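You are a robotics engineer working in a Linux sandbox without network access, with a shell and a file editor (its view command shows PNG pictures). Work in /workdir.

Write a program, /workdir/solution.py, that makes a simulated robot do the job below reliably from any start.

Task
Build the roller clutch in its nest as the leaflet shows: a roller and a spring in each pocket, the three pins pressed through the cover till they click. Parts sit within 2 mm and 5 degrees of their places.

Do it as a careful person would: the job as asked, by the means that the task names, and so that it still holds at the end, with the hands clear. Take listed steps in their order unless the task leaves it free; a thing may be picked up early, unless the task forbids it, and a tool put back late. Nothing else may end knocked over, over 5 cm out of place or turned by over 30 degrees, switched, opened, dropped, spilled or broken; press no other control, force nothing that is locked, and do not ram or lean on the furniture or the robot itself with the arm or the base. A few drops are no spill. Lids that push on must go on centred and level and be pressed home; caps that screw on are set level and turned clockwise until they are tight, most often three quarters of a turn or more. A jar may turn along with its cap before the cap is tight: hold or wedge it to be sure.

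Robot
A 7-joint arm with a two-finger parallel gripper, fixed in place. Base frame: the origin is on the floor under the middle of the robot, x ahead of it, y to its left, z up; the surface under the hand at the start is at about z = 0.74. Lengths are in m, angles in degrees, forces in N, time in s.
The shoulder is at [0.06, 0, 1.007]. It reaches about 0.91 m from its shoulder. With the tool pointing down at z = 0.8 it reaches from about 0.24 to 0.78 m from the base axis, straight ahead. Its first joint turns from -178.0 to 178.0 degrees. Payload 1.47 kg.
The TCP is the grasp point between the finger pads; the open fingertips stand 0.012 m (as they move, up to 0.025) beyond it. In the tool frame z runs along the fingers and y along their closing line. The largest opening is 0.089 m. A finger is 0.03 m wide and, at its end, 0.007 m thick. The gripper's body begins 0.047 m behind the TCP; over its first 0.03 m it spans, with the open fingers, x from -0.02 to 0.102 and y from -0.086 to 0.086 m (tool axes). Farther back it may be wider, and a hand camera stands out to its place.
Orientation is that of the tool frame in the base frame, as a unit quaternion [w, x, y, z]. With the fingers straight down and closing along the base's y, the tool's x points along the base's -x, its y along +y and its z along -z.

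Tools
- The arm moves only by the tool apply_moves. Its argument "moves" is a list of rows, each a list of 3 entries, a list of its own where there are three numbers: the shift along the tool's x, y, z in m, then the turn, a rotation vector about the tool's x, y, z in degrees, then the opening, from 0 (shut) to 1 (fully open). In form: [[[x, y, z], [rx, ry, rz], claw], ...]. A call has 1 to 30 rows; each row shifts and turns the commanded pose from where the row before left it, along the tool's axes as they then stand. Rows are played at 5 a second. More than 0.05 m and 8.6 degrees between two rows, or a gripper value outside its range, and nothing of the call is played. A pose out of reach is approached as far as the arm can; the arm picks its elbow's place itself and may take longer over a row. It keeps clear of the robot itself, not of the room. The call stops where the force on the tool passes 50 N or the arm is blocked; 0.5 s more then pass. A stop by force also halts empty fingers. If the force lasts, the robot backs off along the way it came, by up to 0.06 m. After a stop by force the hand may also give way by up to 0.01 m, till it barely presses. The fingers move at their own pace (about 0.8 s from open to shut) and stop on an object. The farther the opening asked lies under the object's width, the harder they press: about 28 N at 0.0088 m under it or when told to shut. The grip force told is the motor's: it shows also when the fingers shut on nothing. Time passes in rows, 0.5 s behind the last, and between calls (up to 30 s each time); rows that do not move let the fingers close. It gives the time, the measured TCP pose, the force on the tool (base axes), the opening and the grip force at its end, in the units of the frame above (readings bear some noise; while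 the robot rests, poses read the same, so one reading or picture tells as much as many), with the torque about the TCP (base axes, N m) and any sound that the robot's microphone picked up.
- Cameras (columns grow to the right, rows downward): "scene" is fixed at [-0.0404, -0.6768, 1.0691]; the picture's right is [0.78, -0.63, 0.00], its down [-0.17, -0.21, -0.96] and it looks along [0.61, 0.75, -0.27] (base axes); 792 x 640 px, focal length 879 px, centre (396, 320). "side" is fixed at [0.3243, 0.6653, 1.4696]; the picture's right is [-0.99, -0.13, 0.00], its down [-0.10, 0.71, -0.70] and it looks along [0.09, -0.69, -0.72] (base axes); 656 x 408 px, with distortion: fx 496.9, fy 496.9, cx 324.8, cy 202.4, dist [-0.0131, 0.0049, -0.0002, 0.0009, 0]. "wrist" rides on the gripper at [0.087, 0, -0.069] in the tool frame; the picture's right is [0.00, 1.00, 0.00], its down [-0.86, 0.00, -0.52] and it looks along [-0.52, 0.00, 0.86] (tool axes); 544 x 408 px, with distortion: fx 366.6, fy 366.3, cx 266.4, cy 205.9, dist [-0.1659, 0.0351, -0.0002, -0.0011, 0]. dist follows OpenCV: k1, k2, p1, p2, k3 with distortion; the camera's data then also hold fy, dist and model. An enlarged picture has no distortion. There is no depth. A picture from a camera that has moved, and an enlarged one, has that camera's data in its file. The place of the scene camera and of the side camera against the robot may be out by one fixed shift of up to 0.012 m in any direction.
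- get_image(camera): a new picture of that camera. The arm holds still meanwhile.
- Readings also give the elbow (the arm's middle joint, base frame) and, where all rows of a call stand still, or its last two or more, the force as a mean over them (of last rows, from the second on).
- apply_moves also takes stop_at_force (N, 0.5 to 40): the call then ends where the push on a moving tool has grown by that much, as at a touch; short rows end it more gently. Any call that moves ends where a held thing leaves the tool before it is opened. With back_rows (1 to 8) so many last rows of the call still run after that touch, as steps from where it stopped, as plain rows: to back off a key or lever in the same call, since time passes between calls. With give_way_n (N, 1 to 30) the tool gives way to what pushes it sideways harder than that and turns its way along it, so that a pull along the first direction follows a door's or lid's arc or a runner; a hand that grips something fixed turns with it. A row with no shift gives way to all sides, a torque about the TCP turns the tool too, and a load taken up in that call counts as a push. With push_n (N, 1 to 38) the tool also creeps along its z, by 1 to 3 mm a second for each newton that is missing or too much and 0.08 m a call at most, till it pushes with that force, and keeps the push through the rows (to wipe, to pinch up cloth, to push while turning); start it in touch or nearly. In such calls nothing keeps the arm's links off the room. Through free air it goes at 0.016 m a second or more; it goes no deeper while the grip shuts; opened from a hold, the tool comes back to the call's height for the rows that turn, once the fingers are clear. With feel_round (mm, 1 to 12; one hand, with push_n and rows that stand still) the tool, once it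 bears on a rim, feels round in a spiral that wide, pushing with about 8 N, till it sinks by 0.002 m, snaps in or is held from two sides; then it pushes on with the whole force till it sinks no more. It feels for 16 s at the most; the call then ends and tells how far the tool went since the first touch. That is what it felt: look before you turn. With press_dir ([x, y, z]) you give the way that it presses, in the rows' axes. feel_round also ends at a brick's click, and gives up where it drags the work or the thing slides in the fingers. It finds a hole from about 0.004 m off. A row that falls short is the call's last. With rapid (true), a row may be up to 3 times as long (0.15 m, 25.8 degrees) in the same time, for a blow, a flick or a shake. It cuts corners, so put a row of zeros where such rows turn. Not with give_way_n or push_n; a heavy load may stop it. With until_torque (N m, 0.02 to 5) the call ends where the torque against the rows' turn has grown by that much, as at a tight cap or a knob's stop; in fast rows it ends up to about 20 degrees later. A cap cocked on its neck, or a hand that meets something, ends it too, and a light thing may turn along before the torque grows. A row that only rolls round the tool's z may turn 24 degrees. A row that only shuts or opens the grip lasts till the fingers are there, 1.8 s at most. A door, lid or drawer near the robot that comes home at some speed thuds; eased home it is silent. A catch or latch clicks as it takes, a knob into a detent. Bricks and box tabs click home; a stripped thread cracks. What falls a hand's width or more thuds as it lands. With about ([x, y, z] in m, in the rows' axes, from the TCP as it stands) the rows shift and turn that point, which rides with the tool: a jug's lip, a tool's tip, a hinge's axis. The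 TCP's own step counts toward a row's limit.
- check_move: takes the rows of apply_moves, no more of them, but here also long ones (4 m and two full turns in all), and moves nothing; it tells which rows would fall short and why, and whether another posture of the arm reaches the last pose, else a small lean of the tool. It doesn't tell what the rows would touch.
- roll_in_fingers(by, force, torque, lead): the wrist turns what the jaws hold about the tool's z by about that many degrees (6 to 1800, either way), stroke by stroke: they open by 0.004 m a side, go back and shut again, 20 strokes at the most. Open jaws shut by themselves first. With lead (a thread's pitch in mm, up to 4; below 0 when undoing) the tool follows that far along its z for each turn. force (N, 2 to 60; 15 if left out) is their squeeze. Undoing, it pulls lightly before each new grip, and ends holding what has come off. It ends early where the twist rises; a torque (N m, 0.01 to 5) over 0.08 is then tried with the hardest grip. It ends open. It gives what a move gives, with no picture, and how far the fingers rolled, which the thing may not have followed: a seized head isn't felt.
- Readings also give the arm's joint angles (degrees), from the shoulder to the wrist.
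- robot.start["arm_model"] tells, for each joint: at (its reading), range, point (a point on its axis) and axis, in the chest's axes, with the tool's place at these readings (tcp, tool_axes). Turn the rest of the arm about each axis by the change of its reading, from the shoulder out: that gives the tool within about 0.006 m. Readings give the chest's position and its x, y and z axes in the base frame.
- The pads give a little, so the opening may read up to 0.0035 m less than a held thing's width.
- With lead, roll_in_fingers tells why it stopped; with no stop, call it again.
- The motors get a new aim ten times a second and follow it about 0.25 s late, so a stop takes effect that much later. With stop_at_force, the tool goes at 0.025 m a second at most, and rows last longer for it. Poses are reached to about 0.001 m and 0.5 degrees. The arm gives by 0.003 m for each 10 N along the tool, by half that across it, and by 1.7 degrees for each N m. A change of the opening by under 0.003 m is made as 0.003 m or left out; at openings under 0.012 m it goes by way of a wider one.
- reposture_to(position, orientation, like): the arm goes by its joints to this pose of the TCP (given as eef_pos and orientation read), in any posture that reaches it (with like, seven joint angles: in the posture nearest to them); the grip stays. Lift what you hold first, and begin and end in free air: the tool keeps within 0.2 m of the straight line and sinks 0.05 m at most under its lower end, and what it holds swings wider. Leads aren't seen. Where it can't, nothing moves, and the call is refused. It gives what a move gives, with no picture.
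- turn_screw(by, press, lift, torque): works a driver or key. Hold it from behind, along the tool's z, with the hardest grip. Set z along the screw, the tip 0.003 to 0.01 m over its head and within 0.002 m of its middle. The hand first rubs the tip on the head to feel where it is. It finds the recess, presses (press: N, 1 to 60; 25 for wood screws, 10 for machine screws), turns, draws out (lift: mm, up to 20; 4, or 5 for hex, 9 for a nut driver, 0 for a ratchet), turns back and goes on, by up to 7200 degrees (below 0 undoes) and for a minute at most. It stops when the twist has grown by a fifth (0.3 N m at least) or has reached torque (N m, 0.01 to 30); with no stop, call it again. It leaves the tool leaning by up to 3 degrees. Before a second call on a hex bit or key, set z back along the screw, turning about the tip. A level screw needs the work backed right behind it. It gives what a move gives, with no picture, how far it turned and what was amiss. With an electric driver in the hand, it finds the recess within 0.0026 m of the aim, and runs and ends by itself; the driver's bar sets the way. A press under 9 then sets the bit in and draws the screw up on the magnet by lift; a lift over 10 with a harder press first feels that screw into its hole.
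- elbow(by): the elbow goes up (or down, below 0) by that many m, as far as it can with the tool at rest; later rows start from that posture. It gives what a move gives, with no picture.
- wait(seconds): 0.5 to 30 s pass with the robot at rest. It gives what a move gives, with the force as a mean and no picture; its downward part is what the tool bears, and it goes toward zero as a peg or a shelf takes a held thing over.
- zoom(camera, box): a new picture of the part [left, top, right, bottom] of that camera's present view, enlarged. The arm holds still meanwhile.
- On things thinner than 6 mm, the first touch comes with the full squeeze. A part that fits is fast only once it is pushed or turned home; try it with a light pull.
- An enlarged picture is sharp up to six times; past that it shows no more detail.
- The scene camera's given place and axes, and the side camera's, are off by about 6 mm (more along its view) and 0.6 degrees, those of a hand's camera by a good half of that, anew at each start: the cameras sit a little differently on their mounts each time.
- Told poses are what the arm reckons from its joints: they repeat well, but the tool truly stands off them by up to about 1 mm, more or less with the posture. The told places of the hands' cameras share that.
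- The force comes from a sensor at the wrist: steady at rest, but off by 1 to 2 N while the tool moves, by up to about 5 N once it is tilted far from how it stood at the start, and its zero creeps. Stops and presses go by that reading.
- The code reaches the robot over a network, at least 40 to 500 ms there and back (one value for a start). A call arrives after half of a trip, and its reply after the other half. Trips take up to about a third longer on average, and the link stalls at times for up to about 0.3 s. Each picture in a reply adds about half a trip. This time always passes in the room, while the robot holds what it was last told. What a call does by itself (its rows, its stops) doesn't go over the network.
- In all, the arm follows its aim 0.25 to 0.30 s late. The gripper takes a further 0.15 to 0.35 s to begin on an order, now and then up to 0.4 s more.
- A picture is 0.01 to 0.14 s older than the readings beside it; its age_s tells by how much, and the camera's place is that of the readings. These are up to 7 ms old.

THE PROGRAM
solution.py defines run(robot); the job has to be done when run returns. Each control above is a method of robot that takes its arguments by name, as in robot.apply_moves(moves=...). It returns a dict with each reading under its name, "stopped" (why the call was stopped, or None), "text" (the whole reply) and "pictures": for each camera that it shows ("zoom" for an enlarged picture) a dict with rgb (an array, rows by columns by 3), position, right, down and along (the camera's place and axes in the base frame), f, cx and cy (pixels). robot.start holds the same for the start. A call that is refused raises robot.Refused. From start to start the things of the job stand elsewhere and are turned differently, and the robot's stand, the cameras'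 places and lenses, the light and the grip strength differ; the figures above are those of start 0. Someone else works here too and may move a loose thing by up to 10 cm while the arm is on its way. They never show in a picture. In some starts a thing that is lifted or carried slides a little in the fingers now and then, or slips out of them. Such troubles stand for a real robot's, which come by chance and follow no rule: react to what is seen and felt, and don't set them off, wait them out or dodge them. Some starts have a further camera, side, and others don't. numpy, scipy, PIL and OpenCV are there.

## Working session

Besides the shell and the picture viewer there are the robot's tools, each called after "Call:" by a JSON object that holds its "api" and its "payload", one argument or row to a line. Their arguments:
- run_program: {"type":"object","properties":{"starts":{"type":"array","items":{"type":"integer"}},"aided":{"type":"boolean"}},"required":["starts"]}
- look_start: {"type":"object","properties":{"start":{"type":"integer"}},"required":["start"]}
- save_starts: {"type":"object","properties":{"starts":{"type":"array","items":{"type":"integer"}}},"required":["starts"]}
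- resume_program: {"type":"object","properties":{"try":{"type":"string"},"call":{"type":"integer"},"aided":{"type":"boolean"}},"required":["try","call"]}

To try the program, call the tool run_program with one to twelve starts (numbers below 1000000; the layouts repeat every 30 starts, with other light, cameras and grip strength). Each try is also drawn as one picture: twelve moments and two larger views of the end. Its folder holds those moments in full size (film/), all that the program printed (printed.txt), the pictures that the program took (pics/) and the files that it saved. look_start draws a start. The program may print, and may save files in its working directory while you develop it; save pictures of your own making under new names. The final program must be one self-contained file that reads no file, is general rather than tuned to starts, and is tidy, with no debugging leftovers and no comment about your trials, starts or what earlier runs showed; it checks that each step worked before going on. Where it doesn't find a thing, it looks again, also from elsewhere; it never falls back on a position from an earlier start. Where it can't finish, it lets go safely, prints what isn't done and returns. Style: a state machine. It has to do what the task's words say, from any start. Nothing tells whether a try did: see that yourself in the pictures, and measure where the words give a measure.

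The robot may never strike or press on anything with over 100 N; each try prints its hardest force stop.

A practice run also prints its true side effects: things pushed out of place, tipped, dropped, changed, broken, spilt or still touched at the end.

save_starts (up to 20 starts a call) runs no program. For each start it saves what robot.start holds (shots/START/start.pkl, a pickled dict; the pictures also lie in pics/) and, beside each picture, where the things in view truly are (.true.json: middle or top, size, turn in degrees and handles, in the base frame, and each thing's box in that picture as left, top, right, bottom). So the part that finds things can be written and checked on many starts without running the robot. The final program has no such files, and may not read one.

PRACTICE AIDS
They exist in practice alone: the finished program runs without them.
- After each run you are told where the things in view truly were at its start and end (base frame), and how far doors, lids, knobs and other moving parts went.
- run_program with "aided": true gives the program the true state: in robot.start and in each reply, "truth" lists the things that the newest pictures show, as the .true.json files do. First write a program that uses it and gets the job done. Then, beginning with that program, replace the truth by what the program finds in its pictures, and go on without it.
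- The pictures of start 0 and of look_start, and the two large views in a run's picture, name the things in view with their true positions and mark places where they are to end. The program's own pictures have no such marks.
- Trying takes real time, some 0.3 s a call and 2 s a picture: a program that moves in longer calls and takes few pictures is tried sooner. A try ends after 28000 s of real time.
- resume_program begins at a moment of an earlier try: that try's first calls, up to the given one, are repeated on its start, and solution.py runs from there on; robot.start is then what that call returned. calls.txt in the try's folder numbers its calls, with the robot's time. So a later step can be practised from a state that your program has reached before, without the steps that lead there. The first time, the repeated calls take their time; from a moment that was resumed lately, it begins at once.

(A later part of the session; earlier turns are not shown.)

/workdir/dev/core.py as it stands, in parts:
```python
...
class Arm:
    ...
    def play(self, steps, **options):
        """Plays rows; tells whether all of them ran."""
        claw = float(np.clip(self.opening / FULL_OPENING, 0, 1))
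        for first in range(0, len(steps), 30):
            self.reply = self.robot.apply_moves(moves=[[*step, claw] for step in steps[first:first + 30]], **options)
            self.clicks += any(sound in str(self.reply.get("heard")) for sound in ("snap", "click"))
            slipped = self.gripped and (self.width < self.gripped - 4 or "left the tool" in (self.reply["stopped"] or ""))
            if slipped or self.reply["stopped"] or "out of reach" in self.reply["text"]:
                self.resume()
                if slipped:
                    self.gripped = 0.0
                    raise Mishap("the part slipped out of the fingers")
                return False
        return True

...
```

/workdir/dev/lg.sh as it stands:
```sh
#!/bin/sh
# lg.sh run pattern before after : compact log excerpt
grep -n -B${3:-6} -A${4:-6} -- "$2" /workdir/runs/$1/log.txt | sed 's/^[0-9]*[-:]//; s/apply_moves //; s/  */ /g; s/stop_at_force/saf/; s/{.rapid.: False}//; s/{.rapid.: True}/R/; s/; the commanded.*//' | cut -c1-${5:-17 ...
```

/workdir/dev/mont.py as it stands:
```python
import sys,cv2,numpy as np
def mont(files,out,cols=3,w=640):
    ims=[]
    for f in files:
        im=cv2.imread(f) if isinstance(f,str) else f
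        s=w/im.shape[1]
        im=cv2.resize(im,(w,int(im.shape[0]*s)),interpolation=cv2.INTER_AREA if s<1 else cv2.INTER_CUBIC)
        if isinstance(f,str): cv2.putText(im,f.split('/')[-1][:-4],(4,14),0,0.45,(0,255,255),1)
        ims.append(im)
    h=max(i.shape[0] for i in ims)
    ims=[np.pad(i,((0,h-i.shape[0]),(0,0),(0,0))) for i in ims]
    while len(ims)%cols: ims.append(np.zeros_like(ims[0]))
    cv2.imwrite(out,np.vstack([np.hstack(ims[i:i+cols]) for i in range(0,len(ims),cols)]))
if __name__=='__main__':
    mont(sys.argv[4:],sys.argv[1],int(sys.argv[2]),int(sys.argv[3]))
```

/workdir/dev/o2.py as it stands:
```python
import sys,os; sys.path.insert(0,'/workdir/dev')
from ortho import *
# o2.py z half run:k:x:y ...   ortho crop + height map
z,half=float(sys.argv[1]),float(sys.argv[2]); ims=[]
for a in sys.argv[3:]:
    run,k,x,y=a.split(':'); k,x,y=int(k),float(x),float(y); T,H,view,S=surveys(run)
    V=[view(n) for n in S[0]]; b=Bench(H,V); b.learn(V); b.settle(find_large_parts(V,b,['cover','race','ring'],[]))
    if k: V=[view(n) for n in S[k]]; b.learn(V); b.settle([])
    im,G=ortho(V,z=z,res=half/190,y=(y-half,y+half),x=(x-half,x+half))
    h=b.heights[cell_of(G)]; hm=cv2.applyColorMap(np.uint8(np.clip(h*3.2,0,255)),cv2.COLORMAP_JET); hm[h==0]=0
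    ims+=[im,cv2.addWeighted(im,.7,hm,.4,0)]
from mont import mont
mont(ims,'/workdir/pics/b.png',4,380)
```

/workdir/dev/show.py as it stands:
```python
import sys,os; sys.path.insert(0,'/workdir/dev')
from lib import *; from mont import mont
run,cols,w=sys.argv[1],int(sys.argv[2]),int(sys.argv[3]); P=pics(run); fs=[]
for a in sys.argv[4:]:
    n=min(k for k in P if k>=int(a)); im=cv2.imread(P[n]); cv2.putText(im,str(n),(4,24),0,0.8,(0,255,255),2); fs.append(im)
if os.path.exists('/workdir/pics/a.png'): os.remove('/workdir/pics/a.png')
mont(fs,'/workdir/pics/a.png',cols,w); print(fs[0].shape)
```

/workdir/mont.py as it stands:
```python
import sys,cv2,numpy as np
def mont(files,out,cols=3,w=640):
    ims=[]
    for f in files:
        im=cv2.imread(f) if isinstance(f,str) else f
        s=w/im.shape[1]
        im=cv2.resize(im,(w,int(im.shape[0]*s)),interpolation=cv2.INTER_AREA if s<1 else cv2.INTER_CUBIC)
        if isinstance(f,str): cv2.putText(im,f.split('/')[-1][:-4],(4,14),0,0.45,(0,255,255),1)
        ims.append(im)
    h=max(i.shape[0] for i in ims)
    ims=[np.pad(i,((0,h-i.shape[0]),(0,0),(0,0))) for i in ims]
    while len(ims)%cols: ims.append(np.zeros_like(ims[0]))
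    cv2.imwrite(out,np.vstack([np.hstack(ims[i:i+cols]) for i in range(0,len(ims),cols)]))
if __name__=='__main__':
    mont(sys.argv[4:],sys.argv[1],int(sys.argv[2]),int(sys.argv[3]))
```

View /workdir/pics/b.png

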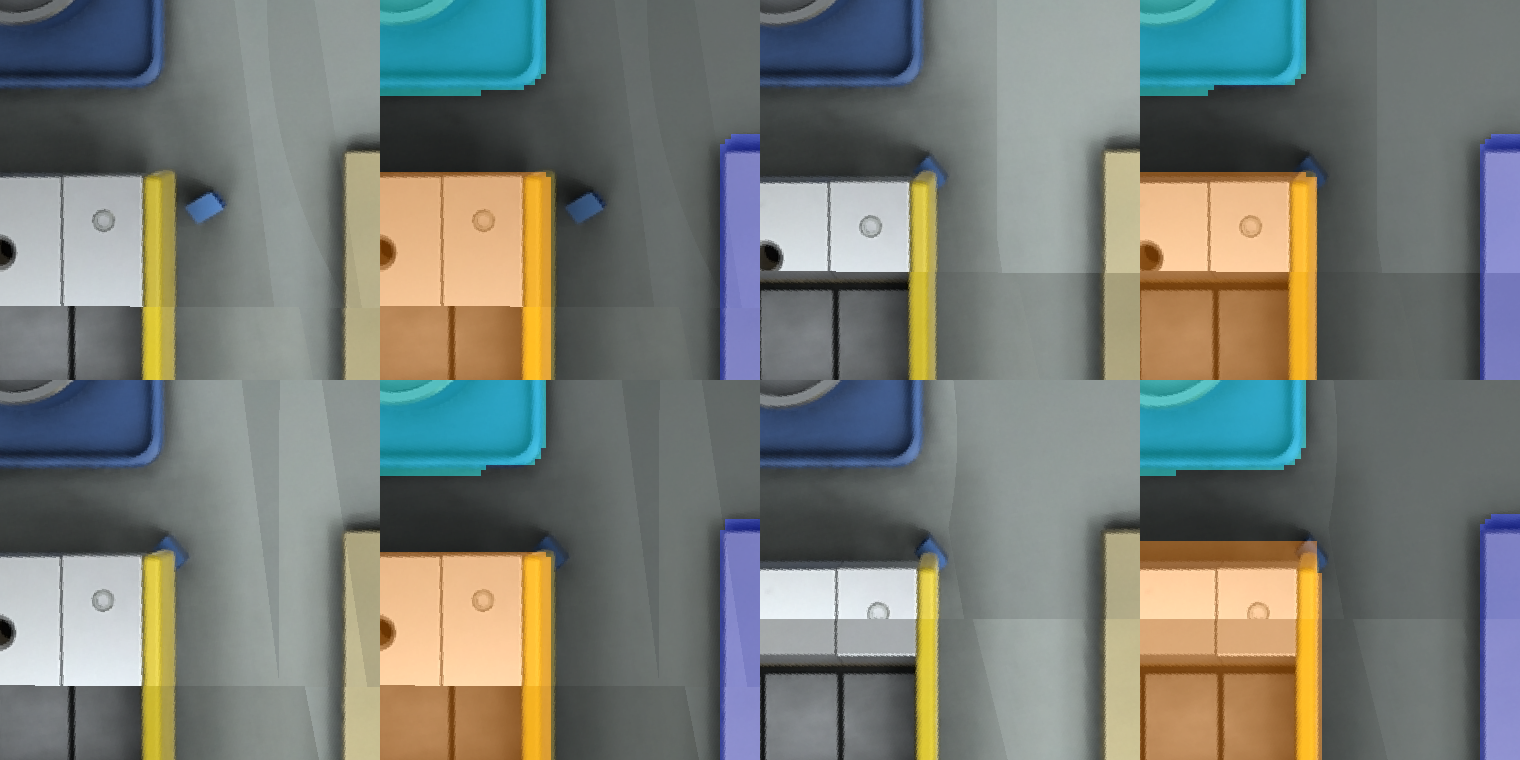

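```bash
cd /workdir && grep -n "survey #\|search_housing #" runs/027_start70/log.txt | tail -12 | tr '\n' ' '; python3 dev/o2.py 16 75 027_start70:7:540:275 027_start70:8:540:275 && echo ok; sh dev/lg.sh 027_start58 "met something" 22 1 200;  sh dev/lg.sh 027_start58 "INJECTED" 0 0 200; grep -n "parts " runs/027_start58/log.txt | tail -9 | cut -c1-330
```

```text
968:survey #1075 spring12 985:search_housing #1119 spring12 993:survey #1125 spring12 1013:search_housing #1180 spring12 1021:survey #1186 spring12 1037:search_housing #1229 spring12 1045:survey #1235 spring12 1065:search_housing #1290 spring12 1073:survey #1296 spring12 1089:search_housing #1339 spring12 1097:survey #1345 spring12 1117:search_housing #1400 spring12 ok
 #898 t1215.6 n3 p[636.7 162. 88.9] e[ 0.8 -1.2 6.1] w0.0 F[-2.4, -0.3, 8.4] J[4, 34, 13, 94, -9, 52, -46] 
 #899 t1216.9 n3 p[636.3 162.5 88. ] e[ 0.7 -0.6 7.4] w0.0 F[-3.0, -0.7, 10.9] J[4, 34, 13, 94, -9, 52, -45] 
 #900 t1218.2 n3 p[636.5 162.4 87.4] e[ 1.4 -0.6 9. ] w0.0 F[-3.9, -0.6, 13.5] J[4, 34, 13, 94, -9, 52, -45] 
 #901 t1219.5 n3 p[636. 162.3 83.5] e[ 1.5 -0.6 7.3] w0.0 F[-3.5, -0.2, 11.3] J[4, 34, 13, 94, -10, 51, -45] 
 NOTE 901 {'heard': 'snap'}
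 #902 t1220.8 n2  p[635.4 161.3 108.9] e[-0.8 -1. 0.1] w0.0 F[-0.3, 0.2, 0.1] J[4, 32, 14, 94, -9, 54, -46] 
 proud -0.3 clicks 1
check #902 pin15
 #903 t1222.3 n4 R p[595.1 62.5 109.7] e[-0.8 -0.9 -0.4] w25.9 F[-0.5, 0.1, 0.0] J[-20, 18, 23, 119, 16, 37, -79] 
 housing [618.63 119.3 ] yaw89.86 z43.9 s0.57
 seat pin15 1 d[ 0.6 0.3 -1. ] y0.0 s0.45 true[ 0.6 0.6 -0.5] y-43 t0
approach #904 pin16
 #905 t1225.6 n6 R p[619.1 140.2 96.6] e[0.3 0.1 0.1] w25.9 F[-0.4, 0.1, -0.1] J[-2, 30, 19, 100, -12, 51, -73] 
 #907 t1228.0 n7 R p[614. 184.4 96.4] e[-0.1 0. -0. ] w25.9 F[-0.6, 0.0, -0.1] J[1, 31, 20, 98, -13, 52, -68] 
 inspect pin [613.1 207.5 5.4] y-129 t91 s0.27 foot -0.7 moved [ 1.5 -0.4 -0.7] 
 #909 t1231.6 n8 R p[586.1 144. 95.9] e[-0.3 -0.4 -0.5] w25.9 F[-0.6, 0.2, 0.1] J[0, 24, 15, 108, -8, 48, -47] 
 #911 t1234.0 n7 R p[603.5 185.8 96.7] e[0.5 0.1 0.3] w25.9 F[-0.5, 0.0, 0.1] J[5, 29, 15, 101, -10, 50, -42] 
 inspect pin [611.2 208. 6.2] y-86 t91 s0.40 foot -0.0 moved [-0.6 0.3 0.1] 
 grasp shift [613.1 211.45 32.55] tw47 pitch-20 c5.64 o22
pick #912 pin16
 #913 t1237.7 n8 R p[613.6 210.9 50.9] e[ 0.5 -0.6 0.4] w22.1 F[-0.3, 0.0, -0.2] J[18, 47, 10, 75, -21, 73, -32] 
 #914 t1240.7 n11 {'saf': 4} p[614.2 211.4 34.9] e[ 1.1 -0. 2.4] w22.1 F[-0.9, 0.2, 0.7] J[19, 49, 10, 75, -21, 72, -31] stopped in row 11: the force on the tool changed by as much as was asked
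!! pick Mishap('the fingers met something on their way down to the pin')
recover #914 pin16
 #368 t510.5 n19  p[590. 91.2 93.7] e[-0.1 0.2 -0.4] w12.8 F[-0.2, 0.2, 0.0] J[2, 22, 7, 111, -3, 46, -17] INJECTED the held thing left the tool
-
 #728 t1003.5 n27  p[625.4 183.8 119.2] e[-10.3 20.9 13.5] w14.7 F[-0.4, -0.1, -0.1] J[-9, 34, 34, 93, -22, 58, -38] INJECTED the held thing left the tool
-
 #796 t1088.5 n25  p[681.4 176.9 118.9] e[44.8 13.6 13.2] w15.7 F[-0.2, 0.0, 0.0] J[7, 40, 11, 77, -8, 62, -47] INJECTED the held thing left the tool
754:  parts pin [660.6 -57.6  13.6] y0 t0 s0.58 | pin [609.  -38.3  13.5] y-0 t0 s0.53 | pin [611.3 207.9   6.5] y160 t90 s0.52
805:  parts pin [609.  -38.4  14. ] y-0 t0 s0.58 | pin [611.7 207.9   6.2] y61 t86 s0.39 | roller [703.  545.2   5.7] y-0 t73 s0.35 | roller [703.3 562.4   5.4] y-1 t73 s0.33
897:  parts pin [611.4 207.8   6.6] y47 t89 s0.48 | roller [699.5 535.4   6.7] y-1 t77 s0.31 | roller [684.1 557.5   6. ] y92 t78 s0.31
1007:  parts 
1038:  parts 
1066:  parts roller [533.  518.1   6.1] y88 t80 s0.27
1101:  parts roller [703.1 543.    5.8] y-1 t73 s0.31 | roller [703.3 557.3   6.1] y-3 t74 s0.39
1139:  parts 
1169:  parts roller [534.2 490.5   6.2] y88 t84 s0.29
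```

```bash
cd /workdir && cp pics/b.png pics/c.png; sh dev/lg.sh 027_start58 "^approach.*pin16" 0 9 170 | tail -42; python3 dev/show.py 027_start58 3 500 906 908 910 912 975 977
```

```text
 #905 t1225.6 n6 R p[619.1 140.2 96.6] e[0.3 0.1 0.1] w25.9 F[-0.4, 0.1, -0.1] J[-2, 30, 19, 100, -12, 51, -73] 
 #907 t1228.0 n7 R p[614. 184.4 96.4] e[-0.1 0. -0. ] w25.9 F[-0.6, 0.0, -0.1] J[1, 31, 20, 98, -13, 52, -68] 
 inspect pin [613.1 207.5 5.4] y-129 t91 s0.27 foot -0.7 moved [ 1.5 -0.4 -0.7] 
 #909 t1231.6 n8 R p[586.1 144. 95.9] e[-0.3 -0.4 -0.5] w25.9 F[-0.6, 0.2, 0.1] J[0, 24, 15, 108, -8, 48, -47] 
 #911 t1234.0 n7 R p[603.5 185.8 96.7] e[0.5 0.1 0.3] w25.9 F[-0.5, 0.0, 0.1] J[5, 29, 15, 101, -10, 50, -42] 
 inspect pin [611.2 208. 6.2] y-86 t91 s0.40 foot -0.0 moved [-0.6 0.3 0.1] 
 grasp shift [613.1 211.45 32.55] tw47 pitch-20 c5.64 o22
pick #912 pin16
 #913 t1237.7 n8 R p[613.6 210.9 50.9] e[ 0.5 -0.6 0.4] w22.1 F[-0.3, 0.0, -0.2] J[18, 47, 10, 75, -21, 73, -32] 
-
approach #974 pin16
 #975 t1312.9 n7 R p[576.9 292.9 52.7] e[0.1 0.6 0.9] w25.9 F[-0.4, 0.1, 0.1] J[39, 42, 0, 86, -31, 63, 124] 
 #977 t1315.2 n7 R p[593.9 250.3 52. ] e[-0.3 0.5 0.2] w25.9 F[-0.3, 0.0, 0.2] J[36, 40, -2, 90, -32, 59, 121] 
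 inspect pin [611.7 208.4 7. ] y59 t86 s0.44 foot 1.2 moved [0.3 0.6 0.4] 
 grasp shift [610.34 214.25 33.15] tw-88 pitch30 c6.73 o33
pick #978 pin16
 #979 t1319.0 n7 R p[610.5 213.9 47. ] e[ 0.2 -0.4 -0.2] w32.6 F[-0.5, 0.0, 0.2] J[34, 39, -4, 94, -33, 55, 118] 
 #980 t1321.3 n8 {'saf': 4} p[610.7 213.8 34.2] e[ 0.4 -0.5 1.1] w32.6 F[-0.2, -1.3, 3.1] J[34, 41, -4, 93, -33, 54, 119] 
 #981 t1323.2 n3 p[609.9 215.4 33.1] e[-0.4 1.1 -0. ] w14.1 F[-0.7, 1.6, 0.3] J[34, 41, -4, 93, -33, 54, 119] 
set_down #981 pin16
-
approach #989 pin16
 #990 t1338.8 n8 R p[416. 296. 39.8] e[ 0.1 -0.1 0.1] w25.6 F[-0.5, 0.1, 0.1] J[49, 23, 3, 123, -48, 51, 136] 
 #992 t1341.2 n7 R p[446.4 263. 42. ] e[-0.4 -0.6 -0.4] w25.6 F[-0.3, 0.1, 0.5] J[46, 21, 0, 125, -51, 48, 133] 
 inspect pin [476.1 224.5 5.2] y103 t78 s0.70 foot -0.2 moved [-3.7 -4.3 -0.5] 
 #994 t1344.2 n8 R p[453.8 315. 39.8] e[0. 0.4 0.1] w25.6 F[-0.5, 0.1, 0.1] J[49, 37, 1, 98, -30, 69, 144] 
 #996 t1346.5 n7 R p[464.8 270.9 43.5] e[ 0.3 -0.2 -0.1] w25.6 F[-0.4, 0.1, 0.1] J[46, 32, 0, 106, -32, 65, 142] 
 inspect pin [476.2 224.6 5.5] y103 t78 s0.61 foot 0.2 moved [0.2 0. 0.2] 
 grasp erect [471.91 241.71 28.3 ] tw-106 pitch54.0 c1.89 o22
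pick #997 pin16
 #998 t1349.3 n7 R p[472.1 241.8 45.4] e[0.2 0.1 0.4] w21.8 F[-0.4, 0.1, 0.3] J[52, 41, -3, 98, -40, 80, 146] 
-
approach #1008 pin16
 #1009 t1371.6 n8 R p[373.2 193.9 77.1] e[-0.4 0.1 0.2] w25.9 F[-0.4, 0.0, 0.2] J[20, -3, 11, 149, 0, 34, 1] 
 #1011 t1373.5 n5 R p[411.9 216.7 62.5] e[-0.3 0.6 0.1] w25.9 F[-0.4, 0.2, 0.4] J[19, 6, 11, 140, -2, 33, 3] 
 inspect pin [433.4 228. 12.8] y0 t0 s0.68 foot 0.3 moved [0.8 0.1 0.3] 
 grasp fit [429.07 225.54 43.52] tw-1 pitch0.0 c0.00 o22
pick #1012 pin16
 #1013 t1376.1 n7 R p[428.7 225.1 54.6] e[-0.3 -0.5 0.1] w22.1 F[-0.5, 0.1, 0.4] J[19, 10, 11, 136, -4, 33, 4] 
 #1014 t1378.3 n7 {'saf': 4} p[429.1 225.5 43.5] e[ 0.1 -0.1 0. ] w22.1 F[-0.3, 0.3, 0.3] J[20, 12, 11, 136, -5, 31, 5] 
 #1015 t1380.0 n3 p[429.2 225.5 43.7] e[ 0.2 -0.1 0.2] w12.2 F[-0.3, 0.2, 0.5] J[20, 12, 11, 136, -5, 31, 5] 
carry #1015 pin16
(410, 544, 3)
```

View /workdir/pics/b.png

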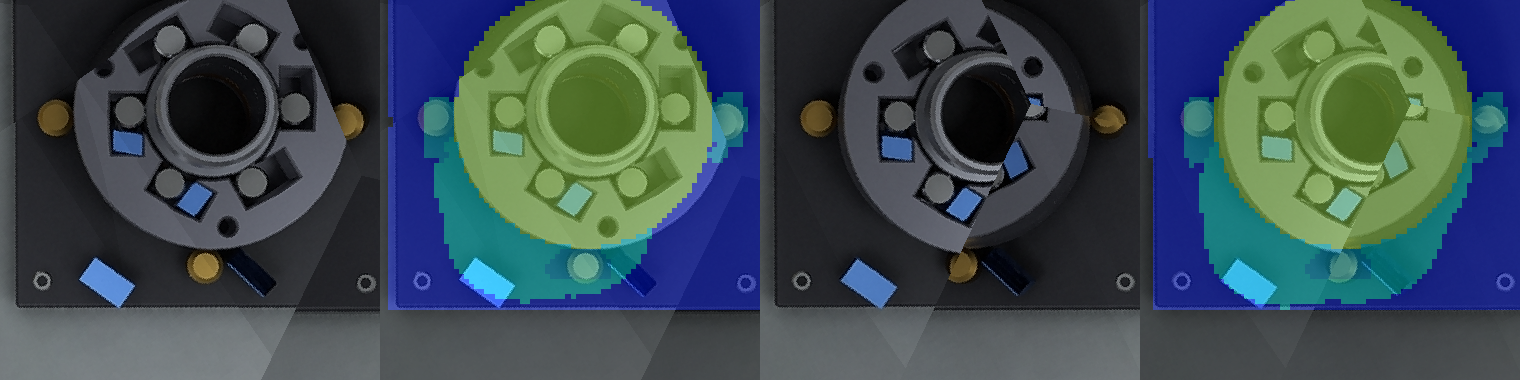

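View /workdir/pics/a.png

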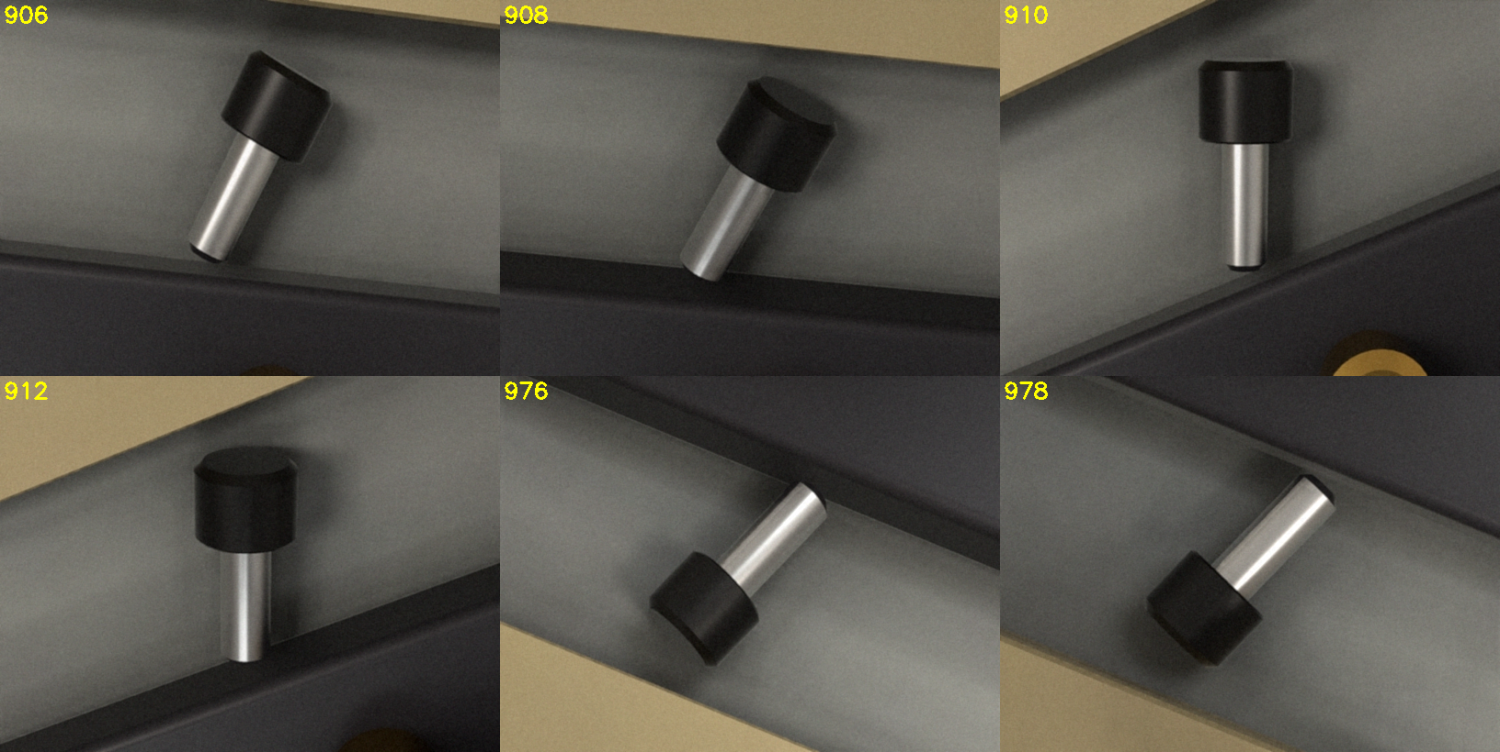

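```bash
cd /workdir && grep -n "survey #\|search_housing #" runs/027_start58/log.txt | tr '\n' ' '; python3 dev/o2.py 12 130 027_start58:6:660:170 027_start58:8:660:170 && python3 - <<'EOF'
import cv2
im=cv2.imread('/workdir/pics/b.png'); cv2.imwrite('/workdir/pics/b.png',cv2.resize(im[:,:],None,fx=1.2,fy=1.2))
EOF
```

```text
17:survey #21 ring0 247:survey #227 roller7 269:search_housing #288 roller7 389:survey #384 spring10 408:search_housing #434 spring10 488:survey #499 spring11 510:search_housing #560 spring11 730:survey #732 pin15 749:search_housing #782 pin15 777:survey #800 pin15 800:search_housing #862 pin15 873:survey #918 pin16 892:search_housing #968 pin16 980:survey #1041 pin17 1002:search_housing #1102 pin17 1013:survey #1112 pin17 1033:search_housing #1163 pin17 1039:survey #1169 pin17 1061:search_housing #1230 pin17 1077:survey #1244 pin17 1096:search_housing #1294 pin17 1112:survey #1308 pin17 1134:search_housing #1369 pin17 1145:survey #1379 pin17 1164:search_housing #1429 pin17 
```

View /workdir/pics/b.png

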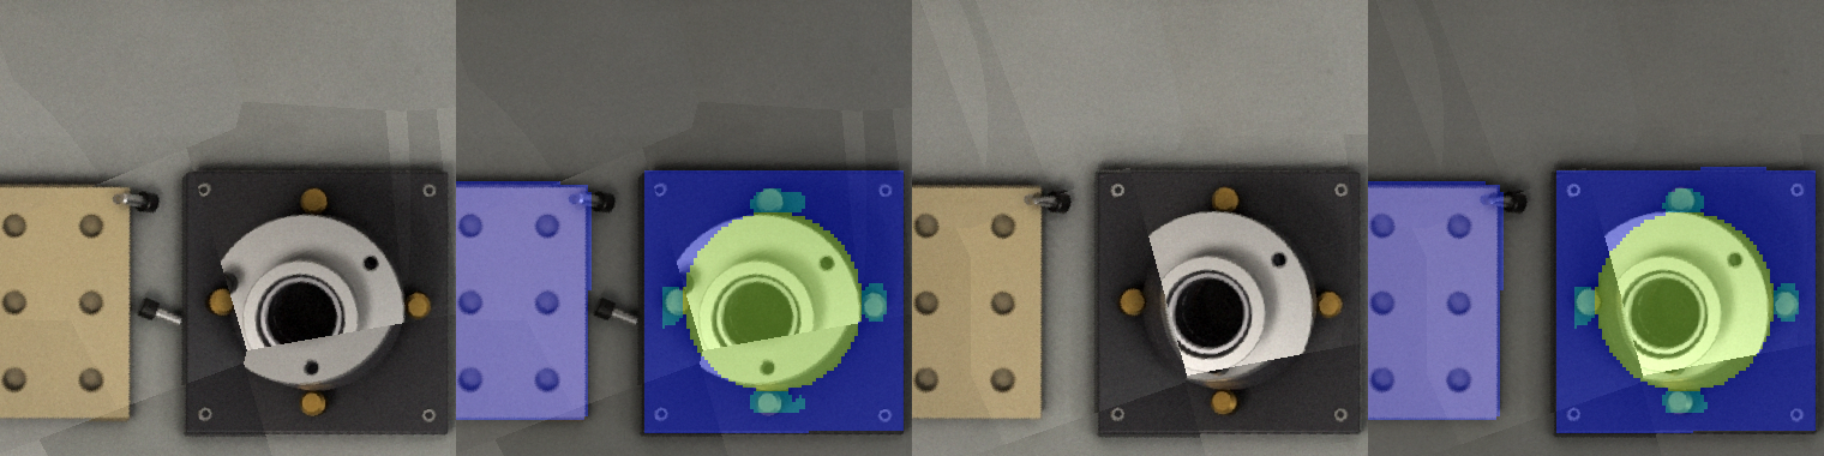

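```bash
cd /workdir && sh dev/lg.sh 027_start70 "^approach #86" 0 62 185; grep -n "approach #.*race1" runs/027_start70/log.txt
```

```text
66:approach #90 race1
85:approach #106 race1
241:approach #285 race1
```

```bash
cd /workdir && sed -n 66,112p runs/027_start70/log.txt | sed 's/apply_moves //; s/  */ /g' | cut -c1-190; ls runs/027_start70/o0[01]*; cd runs/027_start70; python3 ../../dev/mont.py /workdir/pics/a.png 4 400 $(ls o00[9]*.jpg o01[01]*.jpg)
```

```text
approach #90 race1
 #91 t123.0 n9 {'rapid': True} p[749.4 19.2 85.6] e[ 0.9 0.8 -1.1] w26.4 F[0.1, -0.1, -0.2] J[-3, 39, 6, 92, -7, 28, 6] 
 #93 t124.5 n3 {'rapid': True} p[771.7 19. 86. ] e[ 0.1 0.7 -0.7] w26.4 F[0.1, -0.3, -0.2] J[-3, 43, 6, 84, -7, 32, 5] 
 inspect race [818.9 17.7 19.1] y-120 t7 s0.36 foot -0.6 moved [ 0.8 -0.7 2.1] true[818. 18. 17.] y63.0 t0
 grasp shift [812.47 17.48 49.55] tw5 pitch20 c3.65 o52
pick #94 race1
 #95 t127.3 n7 {'rapid': True} p[812.8 17.9 67. ] e[0.3 0.5 0.5] w52.4 F[0.0, -0.3, -0.2] J[-4, 54, 8, 69, -7, 37, -2] 
 #96 t130.0 n10 {'stop_at_force': 4} p[812.8 17.9 49. ] e[ 0.3 0.4 -0.5] w52.4 F[-0.1, 0.0, -0.2] J[-4, 56, 8, 68, -7, 35, -2] 
 #97 t131.7 n3 p[812.8 17.7 49. ] e[ 0.3 0.2 -0.5] w41.1 F[-0.2, 0.0, 0.1] J[-4, 56, 8, 68, -7, 35, -2] 
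set_down #97 race1
 #98 t135.9 n17 {'rapid': False} p[450.8 38.8 61.2] e[-0.4 -0.6 0.3] w41.1 F[0.0, -0.1, -2.3] J[16, 0, -10, 153, -44, 17, 82] 
 held exp[-10.35 -0.59 47.35] dfoot[-4.7 0.4 -1.74] dmid[-0.09 0.21 0.72] rot[ -0.2 -17.65 -0.99] s0.38 true[-3.6 0.5 6. ] t4
 #100 t139.1 n11 {'rapid': False} p[443.5 44.6 57.9] e[ 0. -0.4 -0.2] w41.1 F[0.1, -0.3, -2.1] J[10, 0, 2, 154, -92, 25, 132] 
 #101 t140.4 n3 {'rapid': False} p[444.8 44.6 54. ] e[ 1.4 -0.4 3. ] w41.1 F[0.9, -0.8, 2.7] J[10, 0, 2, 153, -93, 26, 134] 
 #102 t141.5 n12 {'stop_at_force': 2} p[444.7 44.8 53.9] e[ 1.2 -0.1 10.8] w41.1 F[-0.1, 0.0, -0.5] J[10, 0, 2, 153, -93, 26, 134] stopped in row 2: the force on the tool changed by as much 
 #103 t142.8 n3 p[444.7 44.8 53.9] e[0. 0. 0.] w41.1 F[0.4, -0.2, -0.7] J[10, 0, 2, 153, -93, 26, 134] 
 #104 t144.6 n3 p[444.8 44.5 54. ] e[ 0.1 -0.3 0.1] w42.0 F[0.1, -0.6, -0.3] J[9, 0, 2, 153, -92, 25, 133] 
 #105 t146.3 n3 p[444.8 44.5 54. ] e[ 0.1 -0.3 0.1] w48.0 F[0.2, -0.3, -0.2] J[9, 0, 2, 153, -92, 25, 133] 
 #106 t147.3 n2 {'rapid': False} p[444. 44.5 78.7] e[-0.7 -0.3 -0.3] w48.0 F[-0.1, -0.1, -0.3] J[9, -4, 2, 155, -85, 25, 125] 
approach #106 race1
 #107 t149.6 n7 p[444.6 43.2 270.8] e[ 0.2 -1.5 0.8] w26.0 F[0.1, 0.1, -0.7] J[20, -33, 0, 150, -41, 48, 77] 
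 #108 t152.0 reposture_to n0 p[457.5 46.2 279.3] e[13.1 1.5 9.3] w26.0 F[0.1, -0.3, -0.3] J[7, -14, 0, 123, 0, 71, 0] 
 #109 t153.8 n5 {'rapid': True} p[416.8 29.2 115.7] e[0.4 0.5 1. ] w26.0 F[0.1, -0.1, -0.2] J[6, -11, -2, 149, 0, 41, -4] 
 #111 t155.3 n3 {'rapid': True} p[437.6 32.7 106.8] e[-0.1 0.3 -0.1] w26.0 F[0.1, 0.1, -0.4] J[6, -6, -1, 145, 0, 40, -4] 
 inspect race [458.2 36.9 23.2] y0 t0 s0.29 foot 6.2 moved [ 1. 1. -2.2] true[455. 38. 17.] y22.0 t0
 wider race [457.5 36.7 22.2] y-0 t0 s0.34 foot 5.2 moved [ 0.2 0.8 -3.2] true[455. 38. 17.] y22.0 t0
 grasp fit [457.46 36.65 51.98] tw5 pitch0.0 c0.02 o52
pick #112 race1
 #113 t158.2 n5 {'rapid': True} p[458.3 37. 66.3] e[0.8 0.3 0.2] w51.9 F[0.0, 0.0, -0.4] J[6, 3, -1, 143, 0, 33, -5] 
 #114 t160.7 n9 {'stop_at_force': 4} p[457.6 37.3 52.4] e[0.2 0.6 0.4] w51.9 F[0.0, -0.2, -0.2] J[6, 5, -1, 143, 1, 30, -5] 
 #115 t162.9 n3 p[457.8 37.4 52.6] e[0.4 0.7 0.6] w41.1 F[-0.4, -0.5, 2.9] J[6, 5, -1, 143, 1, 30, -5] 
carry #115 race1
 #116 t166.6 n15 {'rapid': False} p[570.2 269.6 104.9] e[ 1.1 -0.7 1.5] w41.1 F[0.2, -0.2, -2.0] J[20, 27, 8, 101, -4, 50, 3] 
 held exp[-0.67 0.1 47.37] dfoot[ 3.27 0.37 -0.12] dmid[ 3. 0.45 -0.12] rot[ 0.26 0.9 -0.08] s0.39 true[-2.2 -0.4 5.3] t1
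insert #117 race1
 #118 t168.2 n3 {'rapid': False} p[567.5 269.9 95.7] e[0.8 0.5 1.9] w41.1 F[1.2, 0.3, 1.6] J[21, 28, 7, 100, -4, 51, 3] 
 #119 t169.9 n22 {'stop_at_force': 4} p[567.3 269.9 94.9] e[ 0.6 0.5 24.6] w41.1 F[-0.2, 0.4, -0.6] J[21, 28, 7, 100, -5, 51, 3] stopped in row 5: the force on the tool changed by as much as
 #120 t171.2 n3 p[567.4 269.7 95. ] e[ 0.3 -0.3 1.4] w41.1 F[1.6, 0.6, 1.5] J[21, 28, 8, 101, -4, 50, 3] 
 #121 t172.6 n3 p[567.4 269.8 94.8] e[ 0.3 -0.2 2.5] w41.1 F[0.9, 0.4, 4.0] J[21, 28, 7, 100, -4, 51, 3] 
 #122 t173.9 n3 p[568. 270.2 94.4] e[0.9 0.1 3.4] w41.1 F[1.1, 0.5, 4.7] J[21, 28, 7, 100, -4, 51, 3] 
 #123 t175.1 n3 p[568. 270.3 94.3] e[0.8 0. 4.6] w41.1 F[1.6, 0.2, 6.2] J[21, 28, 7, 100, -4, 50, 3] 
 #124 t176.4 n3 p[568.8 270.5 93.5] e[1.4 0.1 5.1] w41.1 F[2.5, 0.9, 6.2] J[21, 29, 7, 100, -5, 50, 3] 
 #125 t177.7 n3 p[569.9 271.4 92.3] e[2.2 0.9 5.2] w41.1 F[3.2, 1.4, 6.0] J[21, 29, 7, 100, -5, 50, 3] 
 #126 t179.0 n3 p[570.1 271.8 91.8] e[1.9 1. 6. ] w41.1 F[3.4, 1.6, 6.6] J[21, 29, 7, 100, -5, 50, 3] 
 #127 t180.3 n3 p[570.9 272.1 90.5] e[2.3 1. 6. ] w41.1 F[3.8, 2.1, 6.9] J[21, 29, 7, 100, -5, 50, 3] 
 #128 t181.6 n3 p[572. 272.9 89.4] e[2.8 1.4 6.2] w41.1 F[4.3, 2.1, 6.7] J[21, 29, 7, 100, -5, 50, 3] 
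 #129 t182.9 n3 p[572.5 273.3 88.5] e[2.7 1.4 6.6] w41.1 F[4.6, 2.9, 7.1] J[21, 30, 7, 100, -5, 49, 3] 
runs/027_start70/o0072_part0.jpg
runs/027_start70/o0072_part1.jpg
runs/027_start70/o0077_held.jpg
runs/027_start70/o0094_part0.jpg
runs/027_start70/o0094_part1.jpg
runs/027_start70/o0099_held.jpg
runs/027_start70/o0112_part0.jpg
runs/027_start70/o0112_part1.jpg
runs/027_start70/o0117_held.jpg
```

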